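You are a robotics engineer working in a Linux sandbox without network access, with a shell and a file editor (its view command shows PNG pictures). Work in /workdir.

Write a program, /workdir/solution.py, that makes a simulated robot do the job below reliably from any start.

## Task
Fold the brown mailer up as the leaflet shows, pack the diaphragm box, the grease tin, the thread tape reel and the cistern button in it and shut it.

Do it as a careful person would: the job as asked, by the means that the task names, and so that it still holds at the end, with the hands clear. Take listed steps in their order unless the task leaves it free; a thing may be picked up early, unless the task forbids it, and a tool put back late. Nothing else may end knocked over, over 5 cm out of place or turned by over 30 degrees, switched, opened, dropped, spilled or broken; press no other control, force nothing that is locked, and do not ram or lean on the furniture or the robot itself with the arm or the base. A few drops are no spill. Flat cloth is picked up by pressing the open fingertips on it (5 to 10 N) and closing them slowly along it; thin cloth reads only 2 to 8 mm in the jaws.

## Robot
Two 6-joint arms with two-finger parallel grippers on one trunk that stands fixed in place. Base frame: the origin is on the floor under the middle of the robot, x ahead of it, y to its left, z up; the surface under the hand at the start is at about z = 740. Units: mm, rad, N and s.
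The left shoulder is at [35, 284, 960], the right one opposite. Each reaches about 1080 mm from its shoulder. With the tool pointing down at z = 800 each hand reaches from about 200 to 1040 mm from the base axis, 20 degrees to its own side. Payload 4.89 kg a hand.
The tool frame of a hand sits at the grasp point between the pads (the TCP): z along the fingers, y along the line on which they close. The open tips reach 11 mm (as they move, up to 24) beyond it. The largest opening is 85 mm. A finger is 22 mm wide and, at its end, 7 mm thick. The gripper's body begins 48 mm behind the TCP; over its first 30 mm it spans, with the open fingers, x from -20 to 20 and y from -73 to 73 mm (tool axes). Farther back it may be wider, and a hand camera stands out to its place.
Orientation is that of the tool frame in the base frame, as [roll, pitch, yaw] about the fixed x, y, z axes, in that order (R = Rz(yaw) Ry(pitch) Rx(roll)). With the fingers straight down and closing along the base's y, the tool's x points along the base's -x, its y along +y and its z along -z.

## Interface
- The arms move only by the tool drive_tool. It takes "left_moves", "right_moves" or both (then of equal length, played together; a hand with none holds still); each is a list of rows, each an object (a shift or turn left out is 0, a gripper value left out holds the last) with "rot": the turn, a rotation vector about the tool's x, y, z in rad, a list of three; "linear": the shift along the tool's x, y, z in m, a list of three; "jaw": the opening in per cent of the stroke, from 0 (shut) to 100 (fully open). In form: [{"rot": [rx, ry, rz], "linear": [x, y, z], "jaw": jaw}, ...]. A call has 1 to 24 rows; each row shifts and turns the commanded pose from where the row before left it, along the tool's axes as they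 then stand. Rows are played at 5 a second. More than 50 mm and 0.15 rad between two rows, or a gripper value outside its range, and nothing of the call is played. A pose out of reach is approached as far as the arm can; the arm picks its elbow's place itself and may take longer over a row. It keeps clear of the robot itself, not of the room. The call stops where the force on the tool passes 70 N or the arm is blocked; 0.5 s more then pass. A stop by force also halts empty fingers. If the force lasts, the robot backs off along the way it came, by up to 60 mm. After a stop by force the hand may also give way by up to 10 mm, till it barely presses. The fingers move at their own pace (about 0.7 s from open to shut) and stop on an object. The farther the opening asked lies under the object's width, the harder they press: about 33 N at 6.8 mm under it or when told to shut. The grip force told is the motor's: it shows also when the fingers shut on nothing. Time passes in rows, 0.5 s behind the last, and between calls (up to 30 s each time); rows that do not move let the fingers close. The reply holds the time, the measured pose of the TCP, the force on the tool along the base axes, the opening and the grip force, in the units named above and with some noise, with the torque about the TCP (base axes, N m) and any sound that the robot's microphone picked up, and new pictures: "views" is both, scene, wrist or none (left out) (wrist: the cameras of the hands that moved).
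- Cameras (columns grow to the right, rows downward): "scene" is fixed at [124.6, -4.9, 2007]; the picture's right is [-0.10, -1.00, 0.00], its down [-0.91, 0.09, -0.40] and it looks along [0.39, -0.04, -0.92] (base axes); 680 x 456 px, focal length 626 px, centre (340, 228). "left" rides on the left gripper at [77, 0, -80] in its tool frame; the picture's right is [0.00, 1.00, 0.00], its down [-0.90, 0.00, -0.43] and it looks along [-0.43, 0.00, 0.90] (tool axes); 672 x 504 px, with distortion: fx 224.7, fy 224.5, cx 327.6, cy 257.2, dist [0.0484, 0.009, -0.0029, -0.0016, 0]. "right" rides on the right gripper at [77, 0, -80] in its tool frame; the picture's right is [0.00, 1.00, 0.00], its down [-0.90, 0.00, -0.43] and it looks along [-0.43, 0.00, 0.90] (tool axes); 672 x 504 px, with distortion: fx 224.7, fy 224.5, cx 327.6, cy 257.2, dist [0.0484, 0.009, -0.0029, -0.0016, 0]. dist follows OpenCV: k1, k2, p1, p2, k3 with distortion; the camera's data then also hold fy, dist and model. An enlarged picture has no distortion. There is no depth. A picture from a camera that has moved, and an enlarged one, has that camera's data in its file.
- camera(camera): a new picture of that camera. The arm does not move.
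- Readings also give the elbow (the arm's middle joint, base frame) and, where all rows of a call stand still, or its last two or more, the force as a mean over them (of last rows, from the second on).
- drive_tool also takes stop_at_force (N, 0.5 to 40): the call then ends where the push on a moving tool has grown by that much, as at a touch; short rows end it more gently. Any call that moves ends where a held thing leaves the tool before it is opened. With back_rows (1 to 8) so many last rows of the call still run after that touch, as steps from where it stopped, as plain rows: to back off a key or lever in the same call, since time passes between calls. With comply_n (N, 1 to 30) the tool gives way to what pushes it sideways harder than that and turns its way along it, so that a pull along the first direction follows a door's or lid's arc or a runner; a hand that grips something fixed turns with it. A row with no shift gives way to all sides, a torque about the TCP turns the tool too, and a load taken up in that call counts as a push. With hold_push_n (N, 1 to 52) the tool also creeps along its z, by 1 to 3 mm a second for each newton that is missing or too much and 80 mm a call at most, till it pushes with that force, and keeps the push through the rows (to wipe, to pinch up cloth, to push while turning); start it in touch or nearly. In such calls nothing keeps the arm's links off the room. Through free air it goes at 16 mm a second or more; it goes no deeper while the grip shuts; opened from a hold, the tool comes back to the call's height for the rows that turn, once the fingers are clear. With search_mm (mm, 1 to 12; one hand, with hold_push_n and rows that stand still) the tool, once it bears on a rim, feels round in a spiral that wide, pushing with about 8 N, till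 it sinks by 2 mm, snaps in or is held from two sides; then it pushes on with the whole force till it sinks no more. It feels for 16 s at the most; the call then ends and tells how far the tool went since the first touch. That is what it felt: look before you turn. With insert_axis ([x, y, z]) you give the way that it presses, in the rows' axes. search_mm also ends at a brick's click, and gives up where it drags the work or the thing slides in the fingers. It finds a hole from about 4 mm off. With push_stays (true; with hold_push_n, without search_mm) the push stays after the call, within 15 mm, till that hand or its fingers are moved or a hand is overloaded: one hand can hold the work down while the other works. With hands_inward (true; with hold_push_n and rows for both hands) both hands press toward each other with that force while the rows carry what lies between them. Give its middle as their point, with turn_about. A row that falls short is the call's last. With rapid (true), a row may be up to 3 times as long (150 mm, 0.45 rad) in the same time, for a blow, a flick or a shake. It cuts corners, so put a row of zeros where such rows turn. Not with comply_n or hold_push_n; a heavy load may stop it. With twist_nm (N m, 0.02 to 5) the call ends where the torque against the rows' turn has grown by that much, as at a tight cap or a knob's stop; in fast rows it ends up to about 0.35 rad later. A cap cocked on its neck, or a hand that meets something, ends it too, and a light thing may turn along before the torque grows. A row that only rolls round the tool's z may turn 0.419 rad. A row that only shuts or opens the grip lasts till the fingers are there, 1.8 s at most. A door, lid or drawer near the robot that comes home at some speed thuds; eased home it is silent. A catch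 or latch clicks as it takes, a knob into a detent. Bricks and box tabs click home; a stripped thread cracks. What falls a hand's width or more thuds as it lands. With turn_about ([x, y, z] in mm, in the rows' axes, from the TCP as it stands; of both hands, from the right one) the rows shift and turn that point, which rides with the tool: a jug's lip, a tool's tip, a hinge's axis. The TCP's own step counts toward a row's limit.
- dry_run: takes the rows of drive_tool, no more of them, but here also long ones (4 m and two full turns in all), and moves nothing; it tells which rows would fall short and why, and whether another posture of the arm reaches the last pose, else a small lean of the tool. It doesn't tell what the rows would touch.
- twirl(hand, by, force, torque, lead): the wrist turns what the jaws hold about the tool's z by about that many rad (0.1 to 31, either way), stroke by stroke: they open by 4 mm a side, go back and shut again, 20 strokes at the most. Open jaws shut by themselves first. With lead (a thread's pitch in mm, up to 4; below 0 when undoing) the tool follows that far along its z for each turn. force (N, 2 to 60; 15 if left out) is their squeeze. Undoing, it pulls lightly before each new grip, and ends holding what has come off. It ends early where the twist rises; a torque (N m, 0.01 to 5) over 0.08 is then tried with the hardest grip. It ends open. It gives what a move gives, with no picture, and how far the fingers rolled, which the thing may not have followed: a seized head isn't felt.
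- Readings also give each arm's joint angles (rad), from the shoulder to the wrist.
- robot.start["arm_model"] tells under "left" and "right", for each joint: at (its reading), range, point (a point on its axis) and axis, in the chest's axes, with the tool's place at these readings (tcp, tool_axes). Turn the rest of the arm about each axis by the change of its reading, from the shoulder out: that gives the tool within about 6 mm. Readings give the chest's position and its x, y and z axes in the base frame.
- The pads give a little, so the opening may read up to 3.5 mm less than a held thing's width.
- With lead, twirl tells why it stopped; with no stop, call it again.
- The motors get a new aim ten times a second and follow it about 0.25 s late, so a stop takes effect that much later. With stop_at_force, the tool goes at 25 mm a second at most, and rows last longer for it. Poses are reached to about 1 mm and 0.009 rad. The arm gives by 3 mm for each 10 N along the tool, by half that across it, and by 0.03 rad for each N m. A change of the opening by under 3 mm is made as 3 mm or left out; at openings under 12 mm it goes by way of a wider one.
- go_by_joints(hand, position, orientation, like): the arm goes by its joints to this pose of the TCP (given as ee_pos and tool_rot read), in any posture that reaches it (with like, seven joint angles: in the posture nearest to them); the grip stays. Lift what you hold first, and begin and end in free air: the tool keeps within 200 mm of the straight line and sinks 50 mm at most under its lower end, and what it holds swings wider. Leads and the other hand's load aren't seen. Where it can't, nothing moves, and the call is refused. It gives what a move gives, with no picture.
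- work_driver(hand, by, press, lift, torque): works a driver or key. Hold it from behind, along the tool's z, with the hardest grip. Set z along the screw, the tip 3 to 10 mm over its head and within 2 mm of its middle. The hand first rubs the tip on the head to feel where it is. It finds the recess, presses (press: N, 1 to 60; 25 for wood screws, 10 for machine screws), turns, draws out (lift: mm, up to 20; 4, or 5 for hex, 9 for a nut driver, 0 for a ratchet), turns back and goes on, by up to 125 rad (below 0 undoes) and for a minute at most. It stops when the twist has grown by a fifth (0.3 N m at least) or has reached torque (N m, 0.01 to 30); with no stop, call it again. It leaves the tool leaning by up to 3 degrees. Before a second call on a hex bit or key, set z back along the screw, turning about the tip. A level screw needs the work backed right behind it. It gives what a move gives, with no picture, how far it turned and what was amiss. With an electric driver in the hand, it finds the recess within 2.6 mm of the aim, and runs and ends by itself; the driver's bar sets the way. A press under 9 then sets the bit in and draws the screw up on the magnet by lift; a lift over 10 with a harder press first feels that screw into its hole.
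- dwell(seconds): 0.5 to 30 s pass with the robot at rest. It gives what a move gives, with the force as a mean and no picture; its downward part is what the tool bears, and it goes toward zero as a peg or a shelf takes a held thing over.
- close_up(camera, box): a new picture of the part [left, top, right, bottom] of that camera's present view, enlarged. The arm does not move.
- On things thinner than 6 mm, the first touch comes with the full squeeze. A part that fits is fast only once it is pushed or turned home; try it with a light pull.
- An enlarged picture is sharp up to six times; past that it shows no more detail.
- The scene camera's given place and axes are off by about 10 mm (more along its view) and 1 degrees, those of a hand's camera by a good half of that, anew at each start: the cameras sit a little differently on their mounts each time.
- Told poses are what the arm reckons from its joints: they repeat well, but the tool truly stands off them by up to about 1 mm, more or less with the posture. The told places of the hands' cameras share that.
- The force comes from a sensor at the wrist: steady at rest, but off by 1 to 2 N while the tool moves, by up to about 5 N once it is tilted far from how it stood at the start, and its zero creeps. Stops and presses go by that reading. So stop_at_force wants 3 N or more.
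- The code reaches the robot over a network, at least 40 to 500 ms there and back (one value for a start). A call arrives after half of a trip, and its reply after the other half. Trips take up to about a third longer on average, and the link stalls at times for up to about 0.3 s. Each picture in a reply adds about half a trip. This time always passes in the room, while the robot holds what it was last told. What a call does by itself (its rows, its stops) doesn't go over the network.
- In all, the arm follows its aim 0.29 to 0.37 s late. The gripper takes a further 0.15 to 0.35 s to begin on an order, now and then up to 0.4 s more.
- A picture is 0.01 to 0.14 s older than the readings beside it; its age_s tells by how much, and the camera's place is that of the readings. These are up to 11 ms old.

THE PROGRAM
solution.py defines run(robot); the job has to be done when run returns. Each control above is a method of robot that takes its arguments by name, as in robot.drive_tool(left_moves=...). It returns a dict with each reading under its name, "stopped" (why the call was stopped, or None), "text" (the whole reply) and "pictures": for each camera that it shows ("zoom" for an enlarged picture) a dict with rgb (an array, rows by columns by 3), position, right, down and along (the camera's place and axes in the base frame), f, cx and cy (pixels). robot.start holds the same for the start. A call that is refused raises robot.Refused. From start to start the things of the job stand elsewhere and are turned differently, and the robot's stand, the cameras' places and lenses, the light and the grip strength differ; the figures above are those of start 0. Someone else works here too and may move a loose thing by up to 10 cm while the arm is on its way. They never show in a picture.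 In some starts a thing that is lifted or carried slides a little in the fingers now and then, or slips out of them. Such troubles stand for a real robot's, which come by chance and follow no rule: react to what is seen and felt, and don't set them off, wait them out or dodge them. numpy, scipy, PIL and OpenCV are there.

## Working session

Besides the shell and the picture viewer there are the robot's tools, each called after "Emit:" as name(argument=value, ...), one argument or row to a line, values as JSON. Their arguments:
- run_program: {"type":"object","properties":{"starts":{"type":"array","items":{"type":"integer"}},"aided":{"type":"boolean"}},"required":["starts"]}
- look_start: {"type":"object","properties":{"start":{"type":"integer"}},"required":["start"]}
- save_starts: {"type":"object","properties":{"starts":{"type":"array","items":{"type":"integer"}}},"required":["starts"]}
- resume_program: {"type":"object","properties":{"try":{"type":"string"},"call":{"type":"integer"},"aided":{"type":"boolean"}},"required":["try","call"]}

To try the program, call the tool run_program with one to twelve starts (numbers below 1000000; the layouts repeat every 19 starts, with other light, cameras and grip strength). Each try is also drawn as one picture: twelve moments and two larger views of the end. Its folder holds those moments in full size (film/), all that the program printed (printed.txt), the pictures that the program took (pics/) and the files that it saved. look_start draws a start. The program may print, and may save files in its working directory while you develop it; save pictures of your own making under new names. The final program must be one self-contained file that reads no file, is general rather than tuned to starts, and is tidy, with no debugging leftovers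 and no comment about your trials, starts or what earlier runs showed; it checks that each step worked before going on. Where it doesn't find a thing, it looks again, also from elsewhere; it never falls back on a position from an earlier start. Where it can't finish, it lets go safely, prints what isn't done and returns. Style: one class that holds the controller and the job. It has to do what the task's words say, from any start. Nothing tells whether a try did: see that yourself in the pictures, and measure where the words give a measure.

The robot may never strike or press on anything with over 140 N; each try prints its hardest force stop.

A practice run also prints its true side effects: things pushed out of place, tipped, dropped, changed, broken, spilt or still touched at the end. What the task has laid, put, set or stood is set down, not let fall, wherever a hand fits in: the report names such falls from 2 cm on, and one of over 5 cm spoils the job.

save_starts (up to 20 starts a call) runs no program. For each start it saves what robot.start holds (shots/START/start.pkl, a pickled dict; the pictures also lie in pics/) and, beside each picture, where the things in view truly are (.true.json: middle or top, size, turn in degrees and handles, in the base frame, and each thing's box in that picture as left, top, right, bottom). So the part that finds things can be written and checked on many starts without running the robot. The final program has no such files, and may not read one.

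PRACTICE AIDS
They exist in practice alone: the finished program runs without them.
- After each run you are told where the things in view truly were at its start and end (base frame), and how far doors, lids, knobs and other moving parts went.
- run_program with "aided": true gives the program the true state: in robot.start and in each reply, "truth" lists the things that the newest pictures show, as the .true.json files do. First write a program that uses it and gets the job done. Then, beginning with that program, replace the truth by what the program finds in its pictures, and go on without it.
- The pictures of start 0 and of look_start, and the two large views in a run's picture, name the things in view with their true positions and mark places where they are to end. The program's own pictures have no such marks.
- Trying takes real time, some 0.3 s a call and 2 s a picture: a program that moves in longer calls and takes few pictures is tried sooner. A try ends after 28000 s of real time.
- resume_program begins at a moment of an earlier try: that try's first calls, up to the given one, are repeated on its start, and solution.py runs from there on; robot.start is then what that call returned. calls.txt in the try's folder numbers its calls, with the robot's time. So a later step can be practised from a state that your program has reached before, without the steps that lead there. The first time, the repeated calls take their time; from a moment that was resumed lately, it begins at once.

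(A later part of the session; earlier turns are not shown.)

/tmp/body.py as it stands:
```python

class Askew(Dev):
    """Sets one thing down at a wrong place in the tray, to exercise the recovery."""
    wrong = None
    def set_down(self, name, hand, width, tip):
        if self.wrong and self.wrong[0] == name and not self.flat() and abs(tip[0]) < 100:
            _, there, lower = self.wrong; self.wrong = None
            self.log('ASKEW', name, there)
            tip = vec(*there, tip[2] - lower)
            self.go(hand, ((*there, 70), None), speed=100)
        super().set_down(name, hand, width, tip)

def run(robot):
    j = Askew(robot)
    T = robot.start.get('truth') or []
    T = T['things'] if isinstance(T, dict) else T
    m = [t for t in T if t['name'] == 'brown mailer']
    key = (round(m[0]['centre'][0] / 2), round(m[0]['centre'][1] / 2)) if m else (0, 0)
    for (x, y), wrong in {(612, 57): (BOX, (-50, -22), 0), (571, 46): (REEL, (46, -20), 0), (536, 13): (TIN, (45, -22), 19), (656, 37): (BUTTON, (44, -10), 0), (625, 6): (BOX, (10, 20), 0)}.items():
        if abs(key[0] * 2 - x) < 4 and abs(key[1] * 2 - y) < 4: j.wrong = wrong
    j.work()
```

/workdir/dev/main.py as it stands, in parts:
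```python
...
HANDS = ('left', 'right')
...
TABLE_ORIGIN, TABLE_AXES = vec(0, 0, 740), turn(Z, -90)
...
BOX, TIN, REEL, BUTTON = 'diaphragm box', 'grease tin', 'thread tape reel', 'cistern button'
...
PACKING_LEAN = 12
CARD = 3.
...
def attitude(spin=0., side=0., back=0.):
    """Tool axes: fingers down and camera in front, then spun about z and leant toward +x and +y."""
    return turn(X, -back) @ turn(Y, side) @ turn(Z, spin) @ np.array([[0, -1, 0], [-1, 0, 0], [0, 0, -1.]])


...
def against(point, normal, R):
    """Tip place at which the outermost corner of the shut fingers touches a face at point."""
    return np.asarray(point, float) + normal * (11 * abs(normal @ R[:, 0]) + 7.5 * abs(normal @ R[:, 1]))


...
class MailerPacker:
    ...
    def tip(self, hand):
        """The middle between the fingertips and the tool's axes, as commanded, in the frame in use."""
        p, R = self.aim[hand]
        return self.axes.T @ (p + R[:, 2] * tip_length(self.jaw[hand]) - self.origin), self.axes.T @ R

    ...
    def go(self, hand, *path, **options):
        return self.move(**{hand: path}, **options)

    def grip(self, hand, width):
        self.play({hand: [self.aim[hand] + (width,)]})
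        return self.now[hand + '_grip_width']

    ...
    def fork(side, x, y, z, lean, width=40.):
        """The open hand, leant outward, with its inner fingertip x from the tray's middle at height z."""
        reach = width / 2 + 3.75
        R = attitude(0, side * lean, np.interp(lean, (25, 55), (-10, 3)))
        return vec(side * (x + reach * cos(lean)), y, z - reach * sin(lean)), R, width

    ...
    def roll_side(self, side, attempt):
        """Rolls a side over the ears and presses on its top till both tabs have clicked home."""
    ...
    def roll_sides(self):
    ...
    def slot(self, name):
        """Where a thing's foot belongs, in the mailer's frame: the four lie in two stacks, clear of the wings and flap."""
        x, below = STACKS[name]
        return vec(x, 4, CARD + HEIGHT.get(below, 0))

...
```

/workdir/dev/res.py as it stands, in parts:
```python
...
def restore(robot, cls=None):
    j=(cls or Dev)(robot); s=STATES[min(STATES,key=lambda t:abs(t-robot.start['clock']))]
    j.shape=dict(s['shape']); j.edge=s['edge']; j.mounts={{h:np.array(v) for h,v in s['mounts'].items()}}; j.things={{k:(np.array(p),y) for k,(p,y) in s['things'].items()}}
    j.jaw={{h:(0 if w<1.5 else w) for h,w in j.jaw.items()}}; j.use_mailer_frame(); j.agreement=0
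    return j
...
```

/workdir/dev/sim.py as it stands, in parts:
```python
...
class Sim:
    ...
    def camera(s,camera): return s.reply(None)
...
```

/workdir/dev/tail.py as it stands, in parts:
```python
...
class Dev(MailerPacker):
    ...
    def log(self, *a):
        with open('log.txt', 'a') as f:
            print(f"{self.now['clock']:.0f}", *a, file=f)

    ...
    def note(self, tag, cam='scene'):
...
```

```bash
cd /workdir; sed -n 134,152p runs/047_start58/log.txt | cut -c1-170; echo; sed -n 68,90p runs/047_start73/log.txt | cut -c1-170; echo; sed -n 62,90p runs/048_start77/log.txt | cut -c1-170; echo; awk '$2>696 && $2<724' runs/047_start58/calls.txt | tr '\n' ';'; echo; awk '$2>580 && $2<606' runs/047_start73/calls.txt| tr '\n' ';'; echo; awk '$2>612 && $2<640' runs/048_start77/calls.txt| tr '\n' ';'
```

```text
681   observe L32 q=0.97 (-42,89.9,-0.1) err 0.9,-0.1,-0.1 front=91 back=91 LFE=90 LBE=90/90 LWn=-11/-12 LW=90/89 LT=90/90 LL=90 RFE=90 RBE=90/90 RWn=-12/-12 RW=89/89 RT=
681 stow diaphragm box
685     spot diap L33 0.86 [-348  140    0] err [ 1. -0.  0.] 
696     spot diap L34 0.42 NOT SEEN err None 
696 find diaphragm box
706     spot diap L36 0.87 [-391  181    0] err [ 1. -1.  0.] 
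716    TEXT stopped in row 6 (left hand): the held thing left the tool
716 ERROR in stow stopped in row 6 (left hand): the held thing left the tool; the commanded pose is now the measured one
716 WITHDRAW
729   observe L37 q=0.98 (-42,89.9,-0.1) err 0.8,-0.1,-0.1 front=91 back=91 LFE=90 LBE=90/90 LWn=-11/-12 LW=91/89 LT=90/90 LL=90 RFE=90 RBE=90/90 RWn=-12/-12 RW=89/89 RT=
738     spot diap L39 0.00 NOT SEEN err None 
738 find diaphragm box
742 stow diaphragm box
748     spot diap L41 0.86 [-354  153    0] err [ 1. -1.  0.] 
766     down diap [-0.1 -0.6  1.7]
774     spot diap L43 0.90 [-77  93   3] err [ 1. -0.  0.] 
774 stow grease tin
779     spot grea L44 0.94 [460 288   0] err [ 1. -0.  0.] 
798     down grea [ 0.3 -0.8 12.8]

530     spot diap L28 0.88 [-340  290    0] err [-0.  0.  0.] 
548     down diap [-0.3 -0.3  2.1]
556     spot diap L30 0.89 [-93  93   3] err [-1. -1.  0.] 
556 stow grease tin
561     spot grea L31 0.93 [-350  184    0] err [-1.  0.  0.] 
578     down grea [-0.2 -0.6  1.3]
586     spot grea L33 0.91 [-93  94  22] err [-0. -0.  0.] 
586 stow thread tape reel
590     spot thre L34 0.93 [259 179   0] err [-2.  1.  0.] 
599    TEXT stopped in row 4 (right hand): the held thing left the tool
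599 ERROR in stow stopped in row 4 (right hand): the held thing left the tool; the commanded pose is now the measured one
599 WITHDRAW
613   observe L35 q=0.98 (-57,90.6,0.1) err -0.5,1.1,0.1 front=91 back=91 LFE=90 LBE=90/90 LWn=-11/-12 LW=89/89 LT=90/91 LL=90 RFE=90 RBE=90/90 RWn=-13/-13 RW=90/89 RT=90
622     spot thre L37 0.00 NOT SEEN err None 
622 find thread tape reel
625 stow thread tape reel
629     spot thre L39 0.92 [249 174   0] err [-2.  2.  0.] 
647     down thre [-0.2 -0.9  2.2]
654     spot thre L41 0.90 [-25  93   3] err [-1.  1.  0.] 
654 stow cistern button
658     spot cist L42 0.92 [310 270   0] err [-1.  2.  0.] 
676     down cist [-0.2 -1.8  0.9]
683     spot cist L44 0.81 [-25  93  20] err [-1.  2.  0.] 

596 slide_tray 90
616   observe L27 q=0.96 (-31,89.1,0.0) err -0.0,-0.4,0.0 front=91 back=91 LFE=90 LBE=90/90 LWn=-11/-12 LW=90/89 LT=90/90 LL=90 RFE=90 RBE=90/90 RWn=-13/-13 RW=89/89 RT=9
616 stow diaphragm box
620     spot diap L28 0.82 [-339  130    0] err [ 1. -1.  0.] 
633    TEXT stopped in row 4 (left hand): the held thing left the tool
633 ERROR in stow stopped in row 4 (left hand): the held thing left the tool; the commanded pose is now the measured one
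633 WITHDRAW
650   observe L29 q=0.97 (-36,88.2,-0.8) err -0.1,-0.3,0.2 front=91 back=90 LFE=90 LBE=90/90 LWn=-11/-12 LW=90/89 LT=90/90 LL=90/89 RFE=90 RBE=90/90 RWn=-13/-13 RW=90 RT=
660     spot diap L31 0.00 NOT SEEN err None tilt 180
660 find diaphragm box
664 stow diaphragm box
664 park diaphragm box
672     spot diap L33 0.82 [-171   74    0] err [-1. -0.  0.] tilt 180
692     down diap [ 0.1 -0.7  2.4]
694     spot diap L34 0.87 [-339   68    0] err [ 1. -1.  0.] tilt 180
705     spot diap L36 0.00 NOT SEEN err None tilt 180
705 find diaphragm box
709 stow diaphragm box
717     spot diap L38 0.88 [-340   69    0] err [-0. -0.  0.] tilt 180
739     down diap [1.2 0.4 0.6]
748     spot diap L40 0.88 [-70  92   3] err [ 1. -0.  0.] tilt 180
748 stow grease tin
756    REALIGN right 2.7 1.2
756     spot grea L41 0.94 [450 288   0] err [-0.  0.  0.] 
777     down grea [-0.1 -0.3  1.9]
787     spot grea L43 0.95 [-72  92  22] err [-0. -1.  0.] 
787 stow thread tape reel
793     spot thre L44 0.91 [500 109   0] err [-0.  1.  0.] 
814     down thre [-0.1 -1.   1.1]

346 696.4 s drive_tool;347 699.8 s drive_tool;348 700.8 s drive_tool;349 705.4 s drive_tool;350 706.4 s drive_tool;351 708.4 s drive_tool;352 709.9 s drive_tool;353 711.5 s drive_tool;354 713.7 s drive_tool;355 714.8 s drive_tool;356 716.4 s drive_tool;357 718.6 s drive_tool;358 720.0 s drive_tool;359 723.1 s drive_tool;
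291 580.4 s drive_tool;292 581.4 s drive_tool;293 582.7 s drive_tool;294 583.7 s drive_tool;295 585.5 s drive_tool;296 588.0 s drive_tool;297 589.0 s drive_tool;298 590.0 s go_by_joints;299 591.1 s drive_tool;300 592.6 s drive_tool;301 594.3 s drive_tool;302 596.5 s drive_tool;303 597.6 s drive_tool;304 599.0 s drive_tool;305 600.9 s drive_tool;306 603.1 s drive_tool;307 604.4 s drive_tool;
268 613.1 s drive_tool;269 614.3 s drive_tool;270 616.2 s drive_tool;271 619.0 s drive_tool;272 620.2 s drive_tool;273 622.6 s drive_tool;274 624.3 s drive_tool;275 626.1 s drive_tool;276 627.6 s drive_tool;277 628.9 s drive_tool;278 631.3 s drive_tool;279 633.3 s drive_tool;280 637.2 s drive_tool;281 638.8 s drive_tool;
```

```bash
cd /workdir; cat dev/res.py; cat dev/mk.sh; awk '$2>335 && $2<385' runs/048_start93/calls.txt | tr '\n' ';'
```

```text
"""res.py RUN TIME [RUN TIME ...] -- body.py : builds solution.py that resumes with the state of the last observe at TIME."""
import sys,pickle,re,os,numpy as np
args=sys.argv[1:]; body=open(args[-1]).read(); S={}
for run,t in zip(args[:-1:2],args[1:-1:2]):
    t=float(t); d=f'/workdir/runs/{run}/'
    calls=[(int(l.split()[0]),float(l.split()[1])) for l in open(d+'calls.txt') if l[0].isdigit()]
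    n,tt=min(calls,key=lambda c:abs(c[1]-t))
    times=[float(l.split()[0]) for l in open(d+'log.txt') if re.match(r'\d+ +observe',l)]
    o=pickle.load(open(d+'observed.pkl','rb'))[max(i for i,x in enumerate(times) if x<=t+.6)]
    S[round(tt,1)]=dict(shape={k:round(float(v),2) for k,v in o['after'].items()},mounts={h:np.round(v,3).tolist() for h,v in o['mounts'].items()},edge=float(o['edge']),things={k:(p.tolist(),float(y)) for k,(p,y) in o.get('things',{}).items()})
    print(run,'call',n,'t',tt)
open('/tmp/res_tail.py','w').write(f'''

STATES={S!r}
def restore(robot, cls=None):
    j=(cls or Dev)(robot); s=STATES[min(STATES,key=lambda t:abs(t-robot.start['clock']))]
    j.shape=dict(s['shape']); j.edge=s['edge']; j.mounts={{h:np.array(v) for h,v in s['mounts'].items()}}; j.things={{k:(np.array(p),y) for k,(p,y) in s['things'].items()}}
    j.jaw={{h:(0 if w<1.5 else w) for h,w in j.jaw.items()}}; j.use_mailer_frame(); j.agreement=0
    return j
'''+body)
os.system('./mk.sh /tmp/res_tail.py')
#!/bin/bash
cd /workdir; if [ "$1" = final ]; then cp dev/main.py solution.py; else cat dev/main.py dev/tail.py $@ > solution.py; fi; python3 -c "import solution"
153 336.2 s drive_tool;154 337.7 s drive_tool;155 339.0 s drive_tool;156 342.2 s drive_tool;157 343.7 s drive_tool;158 344.6 s drive_tool;159 346.1 s drive_tool;160 349.0 s drive_tool;161 350.5 s drive_tool;162 351.4 s drive_tool;163 353.4 s drive_tool;164 355.1 s drive_tool;165 359.1 s drive_tool;166 361.0 s drive_tool;167 361.1 s camera;168 363.9 s drive_tool;169 365.4 s drive_tool;170 367.0 s drive_tool;171 368.3 s drive_tool;172 369.6 s drive_tool;173 371.4 s drive_tool;174 372.7 s drive_tool;175 374.6 s drive_tool;176 376.0 s drive_tool;177 377.3 s drive_tool;178 377.4 s camera;179 380.5 s drive_tool;180 381.7 s drive_tool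;181 383.0 s drive_tool;182 384.1 s drive_tool;
```

```bash
cd /workdir; grep -n "SPIKE" -B2 -A3 runs/047_start62/log.txt | cut -c1-220 | head -50; grep -c SPIKE runs/047_*/log.txt; grep -h "limit" runs/047_*/log.txt | grep TEXT | cut -c1-170
```

```text
59-487 [wing] (-52,16,741) 0 0 BW=91 FW=90 LFE=91 RBE=90 RFE=90 RIW=88 RLWn=-12 ROW=89 RWT=91 | -0,-0,-1 1,-3,32
60-497 [lifted] (-52,16,741) 0 0 LBE=90 LFE=91 LIW=12 LOW=91 LWT=50 RBE=90 RFE=90 RIW=88 ROW=89 RWT=91 | -3,0,1 1,-2,32
61:501    SPIKE 500.3 l f=[  1. -14.  -2.] p=[430.  144.2 777.3] w=41.7 r f=[-2.  2. 32.] p=[435.2  10.  768.2] w=0.0
62:501    SPIKE 501.3 l f=[ 0. -2.  2.] p=[430.3 144.2 777.8] w=32.8 r f=[-1.  0.  4.] p=[435.6  10.6 769.1] w=0.0
63-501 clock: 501.3
64-left_ee_pos: [430.3, 144.2, 777.8]
65-left_tool_rot: [3.091, 0.176, -3.133]
runs/047_start58/log.txt:4
runs/047_start61/log.txt:2
runs/047_start62/log.txt:2
runs/047_start66/log.txt:0
runs/047_start68/log.txt:0
runs/047_start69/log.txt:2
runs/047_start70/log.txt:0
runs/047_start71/log.txt:6
runs/047_start72/log.txt:0
runs/047_start73/log.txt:0
runs/047_start74/log.txt:4
runs/047_start75/log.txt:4
470    TEXT stopped in row 4 (left hand): the force on the tool passed its limit at 70 N (the readings are from after the stop)
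517    TEXT stopped in row 2 (left hand): the force on the tool passed its limit at 70 N (the readings are from after the stop)
266    TEXT stopped in row 16 (left hand): the force on the tool passed its limit at 70 N (the readings are from after the stop)
501    TEXT stopped in row 2 (right hand): the force on the tool passed its limit at 70 N (the readings are from after the stop)
461    TEXT stopped in row 2 (right hand): the force on the tool passed its limit at 70 N (the readings are from after the stop)
245    TEXT stopped in row 16 (left hand): the force on the tool passed its limit at 70 N (the readings are from after the stop)
284    TEXT stopped in row 16 (left hand): the force on the tool passed its limit at 70 N (the readings are from after the stop)
472    TEXT stopped in row 5 (left hand): the force on the tool passed its limit at 70 N (the readings are from after the stop)
240    TEXT stopped in row 16 (left hand): the force on the tool passed its limit at 70 N (the readings are from after the stop)
490    TEXT stopped in row 2 (right hand): the force on the tool passed its limit at 70 N (the readings are from after the stop)
189    TEXT stopped in row 16 (left hand): the force on the tool passed its limit at 70 N (the readings are from after the stop)
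444    TEXT stopped in row 2 (right hand): the force on the tool passed its limit at 70 N (the readings are from after the stop)
```

```bash
cd /workdir/dev; cat > /tmp/body.py <<'EOF'

class Exp(Dev):
    def n(self, tag, side):
        self.note(tag + f" w={self.now[HANDS[side > 0] + '_grip_width']}", HANDS[side > 0])
    def seat_lining(self, side):
        (hand, other), up = HANDS[::-side], attitude(back=-10)
        pin, post = self.tip(other)
        self.n('lifted', side)
        for x, z, lean in (57, 56, 32), (56, 44, 20), (56, 32, 8), (57, 14, 0), (72, 13, -5):
            self.go(hand, self.fork(side, x, 0, z, lean), speed=50)
            self.n(f'fork {x} {z}', side)
        self.go(other, (against((*pin[:2], CARD - 1), Z, post), post), speed=20); self.n('eased', side)
        self.go(hand, ((side * 91, 0, 14), up, 22), speed=30); self.n('22', side)
        self.grip(hand, 0); self.n('pinched', side)
        self.go(other, (pin, post), speed=25); self.n('repinned', side)
        self.grip(hand, 20); self.n('opened', side)
        for x in (95, 97, 99, 101):
            self.go(hand, ((side * x, 0, 14), up), speed=15); self.n(f'push {x}', side)
        for x, z in ((99, 12.5), (97, 11), (95, 9.5), (92, 8)):
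            self.go(hand, ((side * x, 0, z), up), speed=7); self.n(f'back {x}', side)
        self.grip(hand, 28)
        self.go(hand, ((side * 90, 0, 20), up), ((side * 89, -12, 72), up)); self.n('seated', side)

def run(robot):
    j = restore(robot, Exp)
    j.roll_side(1, 0)
    j.n('end', 1)
EOF
python3 res.py 048_start93 346 /tmp/body.py
```

```text
048_start93 call 159 t 346.1
```

Emit:
resume_program(
  try="048_start93",
  call=159,
  aided=true,
)

```text
start 93: the program ran to its end; ended at 400 s after 55 calls; force stops 0; side effects: none; picture: runs/049_start93/film.png
truly, at the start (base frame, mm): brown mailer middle [605.0, -138.0, 741.0], turned -128.0 degrees; diaphragm box middle [795.0, 137.0, 749.0], turned -149.0 degrees; brown mailer inside top [609.0, -141.0, 743.0], turned -128.0 degrees; grease tin middle [545.0, 195.0, 749.0], turned -157.0 degrees; thread tape reel middle [525.0, -441.0, 748.0], turned -56.0 degrees; cistern button middle [636.0, -421.0, 749.0], turned -61.0 degrees; brown mailer right back ear middle [597.0, -277.0, 741.0], turned to 0.0 degrees (shut 90.0, open 0.0); brown mailer right inner wall middle [500.0, -274.0, 741.0], turned to 0.0 degrees (shut 90.0, open 0.0); brown mailer right lid wing middle [671.0, -316.0, 741.0], turned to 0.0 degrees (shut 90.0, open 0.0); brown mailer right wall top middle [516.0, -253.0, 741.0], turned to 0.0 degrees (shut 90.0, open 0.0); brown mailer right outer wall middle [533.0, -231.0, 741.0], turned to -0.0 degrees (shut 90.0, open 0.0); brown mailer right front ear middle [473.0, -180.0, 741.0], turned to -0.0 degrees (shut 90.0, open 0.0); brown mailer lid middle [731.0, -236.0, 741.0], turned to -0.0 degrees (shut 90.0, open 0.0); brown mailer left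 front ear middle [613.0, 1.0, 741.0], turned to -0.0 degrees (shut 90.0, open 0.0); brown mailer back wall middle [669.0, -188.0, 741.0], turned to -0.0 degrees (shut 90.0, open 0.0); brown mailer tuck flap middle [790.0, -283.0, 741.0], turned to 0.0 degrees (shut 90.0, open 0.0)
truly, at the end (base frame, mm): brown mailer middle [437.0, 41.0, 741.0], turned -90.0 degrees; diaphragm box middle [708.0, 340.0, 749.0], turned -179.0 degrees; brown mailer inside top [441.0, 41.0, 743.0], turned -90.0 degrees; grease tin middle [519.0, 350.0, 749.0], turned -142.0 degrees; thread tape reel middle [525.0, -441.0, 748.0], turned -56.0 degrees; cistern button middle [636.0, -421.0, 749.0], turned -61.0 degrees; brown mailer lid middle [498.0, 41.0, 844.0], turned to -0.5 degrees (shut 90.0, open 0.0); brown mailer left lid wing middle [497.0, 141.0, 846.0], turned to 0.1 degrees (shut 90.0, open 0.0); brown mailer tuck flap middle [501.0, 41.0, 920.0], turned to -0.0 degrees (shut 90.0, open 0.0); brown mailer left front ear middle [405.0, 131.0, 764.0], turned to 89.3 degrees (shut 90.0, open 0.0); brown mailer front wall middle [381.0, 41.0, 765.0], turned to 90.4 degrees (shut 90.0, open 0.0); brown mailer left back ear middle [470.0, 132.0, 765.0], turned to 89.0 degrees (shut 90.0, open 0.0); brown mailer right wall top middle [438.0, -49.0, 789.0], turned to 90.9 degrees (shut 90.0, open 0.0); brown mailer right lid wing middle [502.0, -57.0, 846.0], turned to -12.7 degrees (shut 90.0, open 0.0); brown mailer back wall middle [495.0, 41.0, 766.0], turned to 88.3 degrees (shut 90.0, open 0.0); brown mailer right front ear middle [406.0, -49.0, 764.0], turned to 89.5 degrees (shut 90.0, open 0.0)
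truly, parts that move: brown mailer right back ear turns from 90 (shut) to 0 (open) degrees: 0 at the start, -77.5 to 155.9 on the way, 89.5 at the end; brown mailer right inner wall turns from 90 (shut) to 0 (open) degrees: 0 at the start, 0 to 109.1 on the way, 88.3 at the end; brown mailer right lid wing turns from 90 (shut) to 0 (open) degrees: 0 at the start, -35.8 to 14.2 on the way, -12.7 at the end; brown mailer right wall top turns from 90 (shut) to 0 (open) degrees: 0 at the start, 0 to 99.1 on the way, 90.9 at the end; brown mailer right outer wall turns from 90 (shut) to 0 (open) degrees: -0 at the start, -0 to 90.6 on the way, 89.4 at the end; brown mailer right front ear turns from 90 (shut) to 0 (open) degrees: -0 at the start, -78.3 to 164.2 on the way, 89.5 at the end; brown mailer lid turns from 90 (shut) to 0 (open) degrees: -0 at the start, -1.3 to 5.9 on the way, -0.5 at the end; brown mailer left front ear turns from 90 (shut) to 0 (open) degrees: -0 at the start, -78.3 to 158.7 on the way, 89.3 at the end
```

```bash
cd /workdir; cat runs/049_start93/log.txt | cut -c1-200
```

```text
346 roll_side 1 0
352     press l 33 35N z=-8.5 clicks 0
361 [lifted w=40.0] (-41,16,741) 0 0 BW=87 FW=90 LBE=89 LFE=90 RBE=91 RFE=93 RIW=12 RLWn=-13 ROW=91 RWT=49 | 1,-5,34 6,1,3
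362 [fork 57 56 w=40.0] (-41,16,741) 0 0 BW=87 FW=90 LBE=89 LFE=90 RBE=91 RFE=93 RIW=12 ROW=91 RWT=72 | 1,-5,35 3,-0,3
364 [fork 56 44 w=40.0] (-41,16,741) 0 0 BW=87 FW=90 LBE=89 LFE=90 RBE=90 RFE=93 RIW=10 ROW=90 RWT=94 | 1,-5,34 2,1,3
365 [fork 56 32 w=40.0] (-41,16,741) 0 0 BW=87 FW=90 LBE=89 LFE=90 RBE=90 RFE=93 RIW=21 ROW=90 RWT=99 | 1,-4,34 2,1,4
366 [fork 57 14 w=40.0] (-41,16,741) 0 0 BW=87 FW=90 LBE=89 LFE=90 RBE=90 RFE=93 RIW=44 ROW=90 RWT=99 | 1,-4,34 -0,1,2
368 [fork 72 13 w=40.7] (-41,16,741) 0 0 BW=87 FW=90 LBE=89 LFE=90 RBE=89 RFE=89 RIW=61 ROW=89 RWT=98 | 1,-4,34 -6,0,-1
369 [eased w=40.0] (-30,14,741) 2 0 BW=87 FW=90 LBE=89 LFE=90 RBE=89 RFE=89 RIW=51 ROW=88 RWT=97 | 1,-1,0 -1,1,1
371 [22 w=23.1] (-35,16,741) 1 0 BW=87 FW=90 LBE=89 LFE=90 RBE=89 RFE=90 RIW=61 ROW=89 RWT=97 | 1,-1,0 2,-0,1
372 [pinched w=9.2] (-42,18,742) 0 0 BW=87 FW=90 LBE=89 LFE=89 RBE=90 RFE=90 RIW=109 ROW=90 RWT=71 | 1,-1,0 2,-1,3
374 [repinned w=9.2] (-42,18,741) 0 0 BW=87 FW=90 LBE=89 LFE=89 RBE=90 RFE=90 RIW=109 ROW=90 RWT=71 | -1,-6,35 1,2,2
375 [opened w=20.0] (-42,18,741) 0 0 BW=87 FW=90 LBE=89 LFE=89 RBE=90 RFE=90 RIW=102 ROW=90 RWT=77 | -1,-6,34 1,0,-1
376 [push 95 w=20.0] (-41,18,741) 0 0 BW=87 FW=90 LBE=89 LFE=89 RBE=90 RFE=90 RIW=101 ROW=90 RWT=78 | -1,-6,34 1,-0,-0
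378 [push 97 w=20.5] (-41,18,741) 0 0 BW=87 FW=90 LBE=89 LFE=89 RBE=90 RFE=90 RIW=101 ROW=90 RWT=79 | -1,-6,34 -2,0,-1
379 [push 99 w=20.9] (-41,18,741) 0 0 BW=87 FW=90 LBE=89 LFE=89 RBE=90 RFE=90 RIW=101 ROW=90 RWT=79 | -1,-5,34 -6,0,-2
380 [push 101 w=21.6] (-41,18,741) 0 0 BW=87 FW=90 LBE=89 LFE=89 RBE=90 RFE=90 RIW=101 ROW=90 RWT=79 | 1,-5,34 -10,2,-3
381 [back 99 w=20.9] (-41,18,741) 0 0 BW=87 FW=90 LBE=89 LFE=89 RBE=90 RFE=90 RIW=101 ROW=90 RWT=80 | 1,-5,34 -4,-0,1
382    TEXT heard: click, click
382 [back 97 w=20.5] (-41,18,741) 0 0 BW=88 FW=90 LBE=89 LFE=89 RBE=90 RFE=90 RIW=99 ROW=90 RWT=81 | 1,-5,34 -1,2,1
384 [back 95 w=20.0] (-41,18,741) 0 0 BW=88 FW=90 LBE=89 LFE=89 RBE=90 RFE=90 RIW=98 ROW=90 RWT=81 | 1,-4,34 1,1,0
385 [back 92 w=20.0] (-41,18,741) 0 0 BW=88 FW=90 LBE=89 LFE=89 RBE=90 RFE=90 RIW=98 ROW=90 RWT=81 | 1,-4,34 1,1,0
388 [seated w=27.9] (-41,18,741) 0 0 BW=88 FW=90 LBE=89 LFE=89 RFE=90 RIW=98 RLWn=-13 ROW=90 RWT=81 | 1,-4,34 2,1,0
395     press r 32 30N z=37.0 clicks 2
400 [end w=0.0] (-41,18,741) 0 0 BW=88 FW=90 LBE=89 LFE=89 RFE=90 RLWn=-13 RWT=91 | -0,-1,0 1,0,1
```

```bash
cd /workdir; awk '$2>490 && $2<522' runs/048_start93/calls.txt | tr '\n' ';'; echo;  awk '$2>420 && $2<440' runs/048_start93/calls.txt | tr '\n' ';'; ls runs/048_start93/film runs/048_start93/pics | tr '\n' ' ' | tail -c 700
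```

```text
247 490.7 s drive_tool;248 490.8 s camera;249 494.3 s drive_tool;250 494.4 s camera;251 497.9 s drive_tool;252 499.6 s drive_tool;253 501.1 s drive_tool;254 502.1 s drive_tool;255 503.4 s drive_tool;256 510.0 s drive_tool;257 511.3 s drive_tool;258 513.3 s drive_tool;259 515.0 s drive_tool;260 516.9 s drive_tool;261 517.9 s drive_tool;262 518.8 s drive_tool;263 518.8 s camera;
203 422.0 s drive_tool;204 422.0 s camera;205 425.5 s drive_tool;206 427.0 s drive_tool;207 428.6 s drive_tool;208 429.9 s drive_tool;209 431.3 s drive_tool;210 432.6 s drive_tool;211 433.9 s drive_tool;212 435.9 s drive_tool;213 437.2 s drive_tool;214 438.5 s drive_tool;215 438.6 s camera;on 162_left.png 162_right.json 162_right.png 182_left.json 182_left.png 182_right.json 182_right.png 192_left.json 192_left.png 192_right.json 192_right.png 202_right.json 202_right.png 214_right.json 214_right.png 225_left.json 225_left.png 225_right.json 225_right.png 240_right.json 240_right.png 242_right.json 242_right.png 254_right.json 254_right.png 273_left.json 273_left.png 273_right.json 273_right.png 289_right.json 289_right.png 291_right.json 291_right.png 305_right.json 305_right.png 315_left.json 315_left.png 315_right.json 315_right.png 330_right.json 330_right.png 332_right.json 332_right.png 344_right.json 344_right.png 354_left.json 354_left.png 354_right.json 354_right.png 
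```

```bash
cd /workdir/dev; cat > /tmp/body.py <<'EOF'

class Exp(Dev):
    def n(self, tag, side):
        self.note(tag + f" w={self.now[HANDS[side > 0] + '_grip_width']}", HANDS[side > 0])
    def seat_lining(self, side):
        hand, up = HANDS[side > 0], attitude(back=-10)
        self.n('lifted', side)
        path = (57, 56, 32), (56, 44, 20), (56, 32, 8), (57, 14, 0)
        self.go(hand, *[self.fork(side, x, 0, z, lean) for x, z, lean in path], speed=50); self.n('fork', side)
        for ws in ((36, 32), (28, 24), (20, 16)):
            self.go(hand, *[((side * (96 - width / 2), 0, 14), up, width) for width in ws]); self.n('closing', side)
        self.go(hand, ((side * 91, 0, 14), up, 0)); self.n('go 0', side)
        self.grip(hand, 0); self.n('pinched', side)
        self.grip(hand, 20); self.n('opened', side)
        idle = self.now[hand + '_force']
        for x in (98, 100, 102, 104):
            self.go(hand, ((side * x, 0, 14), up), speed=15)
            f = np.linalg.norm(np.subtract(self.now[hand + '_force'], idle)); self.n(f'push {x}', side)
            if f > 6: break
        self.go(hand, ((side * (x - 8), 0, 8), up), speed=7); self.n('back', side)
        self.grip(hand, 28)
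        self.go(hand, ((side * 90, 0, 20), up), ((side * 89, -12, 72), up)); self.n('seated', side)

def run(robot):
    j = restore(robot, Exp)
    j.slide_tray = lambda inset: None
    j.roll_sides()
    j.n('end', 1)
EOF
python3 res.py 048_start93 346 /tmp/body.py
```

```text
048_start93 call 159 t 346.1
```

Emit:
resume_program(
  try="048_start93",
  call=159,
  aided=true,
)

```text
start 93: the program ran to its end; ended at 470 s after 93 calls; force stops 0; side effects: none; picture: runs/050_start93/film.png
truly, at the start (base frame, mm): brown mailer middle [605.0, -138.0, 741.0], turned -128.0 degrees; diaphragm box middle [795.0, 137.0, 749.0], turned -149.0 degrees; brown mailer inside top [609.0, -141.0, 743.0], turned -128.0 degrees; grease tin middle [545.0, 195.0, 749.0], turned -157.0 degrees; thread tape reel middle [525.0, -441.0, 748.0], turned -56.0 degrees; cistern button middle [636.0, -421.0, 749.0], turned -61.0 degrees; brown mailer right back ear middle [597.0, -277.0, 741.0], turned to 0.0 degrees (shut 90.0, open 0.0); brown mailer right inner wall middle [500.0, -274.0, 741.0], turned to 0.0 degrees (shut 90.0, open 0.0); brown mailer right lid wing middle [671.0, -316.0, 741.0], turned to 0.0 degrees (shut 90.0, open 0.0); brown mailer right wall top middle [516.0, -253.0, 741.0], turned to 0.0 degrees (shut 90.0, open 0.0); brown mailer right outer wall middle [533.0, -231.0, 741.0], turned to -0.0 degrees (shut 90.0, open 0.0); brown mailer right front ear middle [473.0, -180.0, 741.0], turned to -0.0 degrees (shut 90.0, open 0.0); brown mailer lid middle [731.0, -236.0, 741.0], turned to -0.0 degrees (shut 90.0, open 0.0); brown mailer left front ear middle [613.0, 1.0, 741.0], turned to -0.0 degrees (shut 90.0, open 0.0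); brown mailer back wall middle [669.0, -188.0, 741.0], turned to -0.0 degrees (shut 90.0, open 0.0); brown mailer tuck flap middle [790.0, -283.0, 741.0], turned to 0.0 degrees (shut 90.0, open 0.0)
truly, at the end (base frame, mm): brown mailer middle [436.0, 41.0, 741.0], turned -90.0 degrees; diaphragm box middle [708.0, 340.0, 749.0], turned -179.0 degrees; brown mailer inside top [440.0, 41.0, 743.0], turned -90.0 degrees; grease tin middle [519.0, 350.0, 749.0], turned -142.0 degrees; thread tape reel middle [525.0, -441.0, 748.0], turned -56.0 degrees; cistern button middle [636.0, -421.0, 749.0], turned -61.0 degrees; brown mailer right lid wing middle [496.0, -58.0, 846.0], turned to -12.7 degrees (shut 90.0, open 0.0); brown mailer left lid wing middle [494.0, 140.0, 846.0], turned to -11.5 degrees (shut 90.0, open 0.0); brown mailer right wall top middle [436.0, -49.0, 789.0], turned to 90.6 degrees (shut 90.0, open 0.0); brown mailer left wall top middle [435.0, 131.0, 790.0], turned to 90.5 degrees (shut 90.0, open 0.0); brown mailer right outer wall middle [436.0, -53.0, 766.0], turned to 89.4 degrees (shut 90.0, open 0.0); brown mailer left outer wall middle [435.0, 134.0, 766.0], turned to 89.4 degrees (shut 90.0, open 0.0); brown mailer right front ear middle [404.0, -50.0, 764.0], turned to 89.5 degrees (shut 90.0, open 0.0); brown mailer right inner wall middle [436.0, -46.0, 766.0], turned to 88.5 degrees (shut 90.0, open 0.0); brown mailer left inner wall middle [435.0, 127.0, 766.0], turned to 88.7 degrees (shut 90.0, open 0.0); brown mailer right back ear middle [468.0, -49.0, 764.0], turned to 89.5 degrees (shut 90.0, open 0.0)
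truly, parts that move: brown mailer right back ear turns from 90 (shut) to 0 (open) degrees: 0 at the start, 0 to 90.8 on the way, 89.5 at the end; brown mailer right inner wall turns from 90 (shut) to 0 (open) degrees: 0 at the start, 0 to 109.2 on the way, 88.5 at the end; brown mailer right lid wing turns from 90 (shut) to 0 (open) degrees: 0 at the start, -12.7 to 0 on the way, -12.7 at the end; brown mailer right wall top turns from 90 (shut) to 0 (open) degrees: 0 at the start, 0 to 98.9 on the way, 90.6 at the end; brown mailer right outer wall turns from 90 (shut) to 0 (open) degrees: -0 at the start, -0 to 90.6 on the way, 89.4 at the end; brown mailer right front ear turns from 90 (shut) to 0 (open) degrees: -0 at the start, -0 to 93 on the way, 89.5 at the end; brown mailer lid turns from 90 (shut) to 0 (open) degrees: -0 at the start, -0.6 to 0.9 on the way, 0.4 at the end; brown mailer left front ear turns from 90 (shut) to 0 (open) degrees: -0 at the start, -0 to 90.1 on the way, 89.5 at the end
```

```bash
cd /workdir; cat runs/050_start93/log.txt | cut -c1-200
```

```text
346 roll_side 1 0
351     press l 33 34N z=-8.5 clicks 0
361 [lifted w=40.0] (-42,16,741) 0 0 BW=87 FW=90 LBE=89 LFE=90 RBE=91 RFE=93 RIW=12 RLWn=-13 ROW=91 RWT=50 | 2,-3,34 6,-1,3
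364 [fork w=40.0] (-42,16,741) 0 0 BW=87 FW=90 LBE=89 LFE=90 RBE=90 RFE=93 RIW=44 ROW=90 RWT=99 | 2,-3,34 1,0,2
365 [closing w=32.3] (-42,16,741) 0 0 BW=87 FW=90 LBE=89 LFE=90 RBE=90 RFE=93 RIW=48 ROW=90 RWT=99 | 3,-3,33 -1,1,-0
366 [closing w=24.4] (-42,16,741) 0 0 BW=87 FW=90 LBE=89 LFE=90 RBE=90 RFE=91 RIW=59 ROW=90 RWT=98 | 2,-3,33 -1,1,-1
367 [closing w=17.6] (-42,16,741) 0 0 BW=87 FW=90 LBE=89 LFE=90 RBE=89 RFE=89 RIW=87 ROW=89 RWT=80 | 2,-3,34 -2,1,2
369 [go 0 w=9.7] (-42,16,741) 0 0 BW=87 FW=90 LBE=89 LFE=90 RBE=90 RFE=90 RIW=109 ROW=90 RWT=71 | 3,-3,33 -1,0,5
370 [pinched w=9.2] (-42,16,741) 0 0 BW=87 FW=90 LBE=89 LFE=90 RBE=90 RFE=90 RIW=109 ROW=90 RWT=71 | 2,-3,33 -1,0,4
372 [opened w=20.5] (-42,16,741) 0 0 BW=87 FW=90 LBE=89 LFE=90 RBE=90 RFE=90 RIW=103 ROW=90 RWT=76 | 2,-2,33 0,1,-0
374 [push 98 w=20.9] (-42,16,741) 0 0 BW=87 FW=90 LBE=89 LFE=90 RBE=90 RFE=90 RIW=103 ROW=90 RWT=78 | 3,-3,33 -4,-0,-2
375 [push 100 w=21.6] (-42,16,741) 0 0 BW=87 FW=90 LBE=89 LFE=90 RBE=90 RFE=90 RIW=103 ROW=90 RWT=78 | 3,-3,33 -8,-0,-1
377    TEXT heard: click, click
377 [back w=20.5] (-42,16,741) 0 0 BW=88 FW=90 LBE=89 LFE=90 RBE=90 RFE=90 RIW=99 ROW=90 RWT=80 | 2,-3,33 1,-0,-0
380 [seated w=28.4] (-42,16,741) 0 0 BW=88 FW=90 LBE=89 LFE=90 RFE=90 RIW=99 RLWn=-13 ROW=90 RWT=80 | 2,-2,33 1,1,-1
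387     press r 32 30N z=36.8 clicks 2
398   observe L1 q=0.99 (-43,15.7,0.4) err -1.1,0.2,-0.6 front=91 back=89 LFE=90 LBE=90/89 RFE=90 RBE=90/90 RWn=-13/-13 RW=90/89 RT=90/91 RL=90/88
398 roll_side -1 0
404     press r 33 35N z=-8.8 clicks 0
421 [wing] (-42,16,741) 1 0 BW=90 FW=90 LBE=89 RBE=90 RFE=90 RIW=88 RLWn=-13 ROW=89 RWT=91 | 1,-2,1 1,-2,35
431 [lifted w=40.0] (-41,16,741) 1 0 BW=90 LBE=90 LFE=90 LIW=12 LLWn=-11 LOW=90 LWT=47 RIW=88 ROW=89 RWT=91 | -3,-1,2 2,0,34
434 [fork w=40.0] (-41,16,741) 1 0 BW=90 FW=90 LBE=90 LFE=90 LIW=45 LOW=90 LWT=99 RIW=88 ROW=89 RWT=91 | 1,0,1 2,-0,34
435 [closing w=32.3] (-41,16,741) 1 0 BW=90 FW=90 LBE=90 LFE=90 LIW=49 LOW=90 LWT=99 RIW=88 ROW=89 RWT=91 | 3,-0,-1 2,-0,34
437 [closing w=24.9] (-42,16,741) 1 0 BW=90 FW=90 LBE=89 LFE=89 LIW=60 LOW=89 LWT=98 RIW=88 ROW=89 RWT=91 | 3,-1,-1 2,-0,34
439 [closing w=18.5] (-42,16,741) 1 0 BW=90 FW=90 LBE=89 LFE=89 LIW=82 LOW=88 LWT=84 RIW=88 ROW=89 RWT=91 | 8,-0,0 0,0,34
441 [go 0 w=9.2] (-42,16,741) 1 0 BW=90 FW=90 LBE=90 LFE=90 LIW=109 LOW=90 LWT=71 RIW=88 ROW=89 RWT=91 | 7,-1,2 0,0,34
442 [pinched w=9.2] (-42,16,741) 1 0 BW=90 FW=90 LBE=90 LFE=90 LIW=109 LOW=90 LWT=71 RIW=88 ROW=89 RWT=91 | 7,0,3 -0,0,34
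444 [opened w=20.0] (-42,16,741) 1 0 BW=90 FW=90 LBE=90 LFE=90 LIW=102 LOW=90 LWT=76 RIW=88 ROW=89 RWT=91 | 0,0,-1 0,0,34
445 [push 98 w=21.1] (-42,16,741) 1 0 BW=90 FW=90 LBE=90 LFE=90 LIW=102 LOW=90 LWT=79 RIW=88 ROW=89 RWT=91 | 8,2,-2 -0,0,34
448    TEXT heard: click, click
448 [back w=20.0] (-42,16,741) 1 0 BW=90 FW=90 LBE=90 LFE=90 LIW=99 LOW=90 LWT=80 RIW=88 ROW=89 RWT=91 | -1,-0,-0 0,1,34
450 [seated w=27.9] (-42,16,741) 1 0 BW=90 FW=90 LFE=90 LIW=99 LLWn=-12 LOW=90 LWT=80 RIW=88 ROW=89 RWT=91 | -0,-0,-1 1,1,34
457     press l 32 31N z=37.0 clicks 2
469   observe L2 q=0.96 (-42,16.7,0.3) err -0.8,0.2,0.3 front=91 back=91 LFE=90 LBE=90/90 LWn=-11/-12 LW=90/89 LT=90/90 LL=90 RFE=90 RBE=90/90 RWn=-13/-13 RW=90/89 RT=90/91 RL=90
469 [end w=0.0] (-41,16,741) 0 0 LFE=90 LIW=89 LLWn=-12 LOW=89 LWT=90 RFE=90 RIW=88 RLWn=-13 ROW=89 RWT=91 | 0,-1,1 1,1,1
```

```bash
cd /workdir/dev
cat > /tmp/body.py <<'EOF'

def run(robot):
    j = restore(robot, Dev)
    hand = 'right'; j.carrying = hand; j.jaw[hand] = 44
    def n(tag):
        r = robot.camera(camera=hand)
        T = r['truth']; T = {t['name']: t for t in (T['things'] if isinstance(T, dict) else T)}
        t, m = T.get(REEL), T.get('brown mailer')
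        f = lambda t: (np.round(j.axes.T @ (TABLE_AXES.T @ (t['centre'] - TABLE_ORIGIN) - j.origin)), t['tilt']) if t else None
        j.log(tag, np.round(j.tip(hand)[0]), j.now[hand + '_grip_width'], j.now[hand + '_force'], 'reel', f(t), 'mailer', f(m))
    R, goal = attitude(back=-PACKING_LEAN), j.slot(REEL)
    n('start')
    try:
        j.go(hand, (j.tip(hand)[0] + 30 * Z, None), speed=100); n('lift')
        j.go(hand, ((215, -15, 36), R), ((145, -8, 72), R), speed=160); n('145')
        j.go(hand, ((goal[0], goal[1], 70), R), speed=160); n('goal')
        tip = goal + 7.5 * Z
        j.go(hand, (tip + 10 * Z, None), speed=80); n('low')
        j.go(hand, (tip - 5 * Z, None), speed=10, stop_at_force=4); n('down')
    except RuntimeError as e:
        j.log(e); n('error')
EOF
python3 res.py 048_start88 680.1 /tmp/body.py
```

```text
048_start88 call 315 t 680.1
```

Emit:
resume_program(
  try="048_start88",
  call=315,
  aided=true,
)

```text
start 88: the program ran to its end; ended at 691 s after 9 calls; force stops 0; side effects: none; picture: runs/051_start88/film.png
truly, at the start (base frame, mm): brown mailer middle [625.0, 6.0, 741.0], turned -133.0 degrees; diaphragm box middle [695.0, 236.0, 749.0], turned -75.0 degrees; brown mailer inside top [628.0, 3.0, 743.0], turned -133.0 degrees; grease tin middle [573.0, 292.0, 749.0], turned 169.0 degrees; thread tape reel middle [582.0, -243.0, 748.0], turned 117.0 degrees; cistern button middle [707.0, -316.0, 749.0], turned -132.0 degrees; brown mailer left front ear middle [645.0, 144.0, 741.0], turned to -0.0 degrees (shut 90.0, open 0.0); brown mailer right inner wall middle [508.0, -120.0, 741.0], turned to 0.0 degrees (shut 90.0, open 0.0); brown mailer front wall middle [566.0, 60.0, 741.0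], turned to 0.0 degrees (shut 90.0, open 0.0); brown mailer right wall top middle [527.0, -100.0, 741.0], turned to 0.0 degrees (shut 90.0, open 0.0); brown mailer right back ear middle [605.0, -132.0, 741.0], turned to 0.0 degrees (shut 90.0, open 0.0); brown mailer right outer wall middle [545.0, -80.0, 741.0], turned to -0.0 degrees (shut 90.0, open 0.0); brown mailer right lid wing middle [676.0, -177.0, 741.0], turned to 0.0 degrees (shut 90.0, open 0.0); brown mailer left outer wall middle [705.0, 92.0, 741.0], turned to -0.0 degrees (shut 90.0, open 0.0); brown mailer right front ear middle [489.0, -24.0, 741.0], turned to -0.0 degrees (shut 90.0, open 0.0); brown mailer left wall top middle [724.0, 112.0, 741.0], turned to 0.0 degrees (shut 90.0, open 0.0)
truly, at the end (base frame, mm): brown mailer middle [495.0, 78.0, 741.0], turned -89.0 degrees; diaphragm box middle [514.0, 74.0, 752.0], turned -1.0 degrees; brown mailer inside top [499.0, 78.0, 743.0], turned -89.0 degrees; grease tin middle [514.0, 76.0, 771.0], turned 170.0 degrees; thread tape reel middle [510.0, 7.0, 769.0], turned -180.0 degrees; cistern button middle [707.0, -316.0, 749.0], turned -132.0 degrees; brown mailer right wall top middle [496.0, -12.0, 789.0], turned to 94.0 degrees (shut 90.0, open 0.0); brown mailer right inner wall middle [496.0, -8.0, 765.0], turned to 85.1 degrees (shut 90.0, open 0.0); brown mailer right outer wall middle [496.0, -15.0, 766.0], turned to 89.4 degrees (shut 90.0, open 0.0); brown mailer right back ear middle [528.0, -12.0, 764.0], turned to 89.5 degrees (shut 90.0, open 0.0); brown mailer right front ear middle [464.0, -12.0, 764.0], turned to 89.5 degrees (shut 90.0, open 0.0); brown mailer right lid wing middle [556.0, -20.0, 846.0], turned to -12.8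 degrees (shut 90.0, open 0.0); brown mailer back wall middle [551.0, 79.0, 766.0], turned to 90.6 degrees (shut 90.0, open 0.0); brown mailer front wall middle [439.0, 78.0, 765.0], turned to 90.1 degrees (shut 90.0, open 0.0); brown mailer left lid wing middle [554.0, 178.0, 846.0], turned to -11.9 degrees (shut 90.0, open 0.0); brown mailer lid middle [551.0, 79.0, 844.0], turned to -0.3 degrees (shut 90.0, open 0.0)
truly, parts that move: brown mailer left front ear turns from 90 (shut) to 0 (open) degrees: -0 at the start, -78.9 to 161.4 on the way, 89.5 at the end; brown mailer right inner wall turns from 90 (shut) to 0 (open) degrees: 0 at the start, 0 to 109.4 on the way, 85.1 at the end; brown mailer front wall turns from 90 (shut) to 0 (open) degrees: 0 at the start, -2.8 to 161.4 on the way, 90.1 at the end; brown mailer right wall top turns from 90 (shut) to 0 (open) degrees: 0 at the start, 0 to 97.6 on the way, 94 at the end; brown mailer right back ear turns from 90 (shut) to 0 (open) degrees: 0 at the start, -78 to 157.2 on the way, 89.5 at the end; brown mailer right outer wall turns from 90 (shut) to 0 (open) degrees: -0 at the start, -0.1 to 90.6 on the way, 89.4 at the end; brown mailer right lid wing turns from 90 (shut) to 0 (open) degrees: 0 at the start, -35.4 to 14.3 on the way, -12.8 at the end; brown mailer left outer wall turns from 90 (shut) to 0 (open) degrees: -0 at the start, -0 to 90.6 on the way, 89.4 at the end
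```

```bash
cd /workdir; cat runs/051_start88/log.txt | cut -c1-200
```

```text
680 start [327.  68.   6.] 51.2 [0.6, -0.2, -0.5] reel (array([326.,  65.,   9.]), 0) mailer (array([-38., -14.,   1.]), 0)
682 lift [327.  68.  36.] 51.2 [0.3, -0.6, -0.8] reel (array([326.,  65.,  39.]), 0) mailer (array([-38., -14.,   1.]), 0)
685 145 [145.  -8.  72.] 51.2 [0.6, -0.3, -0.7] reel (array([146., -12.,  75.]), 0) mailer (array([-38., -14.,   1.]), 0)
687 goal [33.  4. 70.] 51.2 [0.7, -0.1, -0.5] reel (array([33.,  1., 73.]), 0) mailer (array([-38., -14.,   1.]), 0)
690    TEXT stopped in row 4 (right hand): the held thing left the tool
690 stopped in row 4 (right hand): the held thing left the tool; the commanded pose is now the measured one
690 error [33.  3. 21.] 40.0 [0.6, -0.2, -0.4] reel (array([30.,  0., 29.]), 90) mailer (array([-41., -14.,   1.]), 0)
```

```bash
cd /workdir; cat > /tmp/scan.py <<'EOF'
import re,sys,glob
for d in sorted(sum([glob.glob(f'runs/{r}_*') for r in sys.argv[1:]],[])):
    L=open(d+'/log.txt').read().split('\n'); out=[]
    last=None; step=''; seen={}
    for l in L:
        m=re.match(r'(\d+) +observe L\d+ q=\S+ \((\S+),(\S+),(\S+)\)',l)
        if m:
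            t,x,y,a=map(float,m.groups())
            if last and step.split()[0] not in('shove','slide_tray','turn_blank') and (abs(x-last[0])>7 or abs(y-last[1])>7 or abs(a-last[2])>5): out.append(f'  {t:.0f} mailer jump {x-last[0]:.0f},{y-last[1]:.0f},{a-last[2]:.0f} after {step}')
            last=(x,y,a)
        m=re.match(r'(\d+) ([a-z_]+.*)',l) or re.match(r'(\d+) +(shove)',l)
        if m: step=m.group(2)
        m=re.match(r'(\d+) +spot (\w+) L\d+ \S+ \[ *(\S+) +(\S+) +(\S+)\]',l)
        if m:
            t,n,x,y,z=m.groups(); x,y=float(x),float(y)
            if n in seen and seen[n][2] and abs(x-seen[n][0])+abs(y-seen[n][1])>8: out.append(f'  {t} {n} moved {x-seen[n][0]:.0f},{y-seen[n][1]:.0f} in {step}')
            seen[n]=[x,y,True]
        m=re.match(r'(\d+) +down (\w+) \[ *(\S+) +(\S+) +(\S+) *\]',l)
        if m:
            seen.get(m.group(2),[0,0,0])[2]=False
            if abs(float(m.group(5)))>3.5: out.append('  '+l)
        if 'NOT SEEN' in l or 'ERROR' in l: out.append('  '+l[:110])
    print(d); print('\n'.join(out)) if out else None
EOF
python3 /tmp/scan.py 044 047 048 | grep -v "force on the tool\|stopped in row .* the force"
```

```text
runs/044_start19
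  468 diap moved -47,-59 in stow diaphragm box
runs/044_start20
runs/044_start22
runs/044_start25
runs/044_start26
  541     spot diap L24 0.39 NOT SEEN err None 
  553 diap moved 48,48 in find diaphragm box
runs/044_start27
  659     spot diap L36 0.00 NOT SEEN err None 
runs/044_start29
  741     down diap [-0.3 -1.   4.7]
  778     down grea [-0.5 -1.1  9.3]
runs/044_start32
runs/047_start58
  486 mailer jump 9,0,-0 after clock: 470.4
  696     spot diap L34 0.42 NOT SEEN err None 
  706 diap moved -43,41 in find diaphragm box
  716 ERROR in stow stopped in row 6 (left hand): the held thing left the tool; the commanded pose is now the me
  738     spot diap L39 0.00 NOT SEEN err None 
  748 diap moved 37,-28 in stow diaphragm box
  798     down grea [ 0.3 -0.8 12.8]
runs/047_start61
  279 mailer jump 0,10,4 after clock: 265.9
runs/047_start62
runs/047_start66
  106 cist moved 60,-30 in park cistern button
runs/047_start68
runs/047_start69
runs/047_start70
runs/047_start71
  258 mailer jump 1,8,4 after clock: 244.6
  297 mailer jump 1,9,4 after clock: 283.7
runs/047_start72
runs/047_start73
  599 ERROR in stow stopped in row 4 (right hand): the held thing left the tool; the commanded pose is now the m
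  622     spot thre L37 0.00 NOT SEEN err None 
  629 thre moved -10,-5 in stow thread tape reel
runs/047_start74
  254 mailer jump 1,14,6 after clock: 240.4
runs/047_start75
  201 mailer jump 0,15,6 after clock: 188.6
runs/048_start76
  307 ERROR in fold_ears out of reach
runs/048_start77
  633 ERROR in stow stopped in row 4 (left hand): the held thing left the tool; the commanded pose is now the me
  660     spot diap L31 0.00 NOT SEEN err None tilt 180
  672 diap moved 168,-56 in park diaphragm box
  705     spot diap L36 0.00 NOT SEEN err None tilt 180
  986 mailer jump 10,-15,-2 after tuck_lid_in 0
runs/048_start85
  573     down thre [-0.3 -0.2  5.6]
  597 thre moved -14,21 in draw_to_slot thread tape reel
runs/048_start87
  507     down diap [-1.3 -1.5  5.4]
  533 diap moved 17,25 in draw_to_slot diaphragm box
  630 mailer jump 10,21,-2 after stow cistern button
runs/048_start88
  34     spot diap L6 0.26 NOT SEEN err None 
  635 diap moved -39,-14 in draw_to_slot diaphragm box
  689 ERROR in stow stopped in row 3 (right hand): the held thing left the tool; the commanded pose is now the m
  705 mailer jump -42,-14,0 after stow thread tape reel
  716     spot thre L37 0.25 NOT SEEN err None tilt 90
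  744 ERROR in find the thread tape reel was not found
runs/048_start90
  619     down grea [-0.1 -2.   5.6]
runs/048_start93
  538 mailer jump -12,-0,-3 after roll_side 1 2
runs/048_start94
  616 cist moved -9,14 in draw_to_slot cistern button
```

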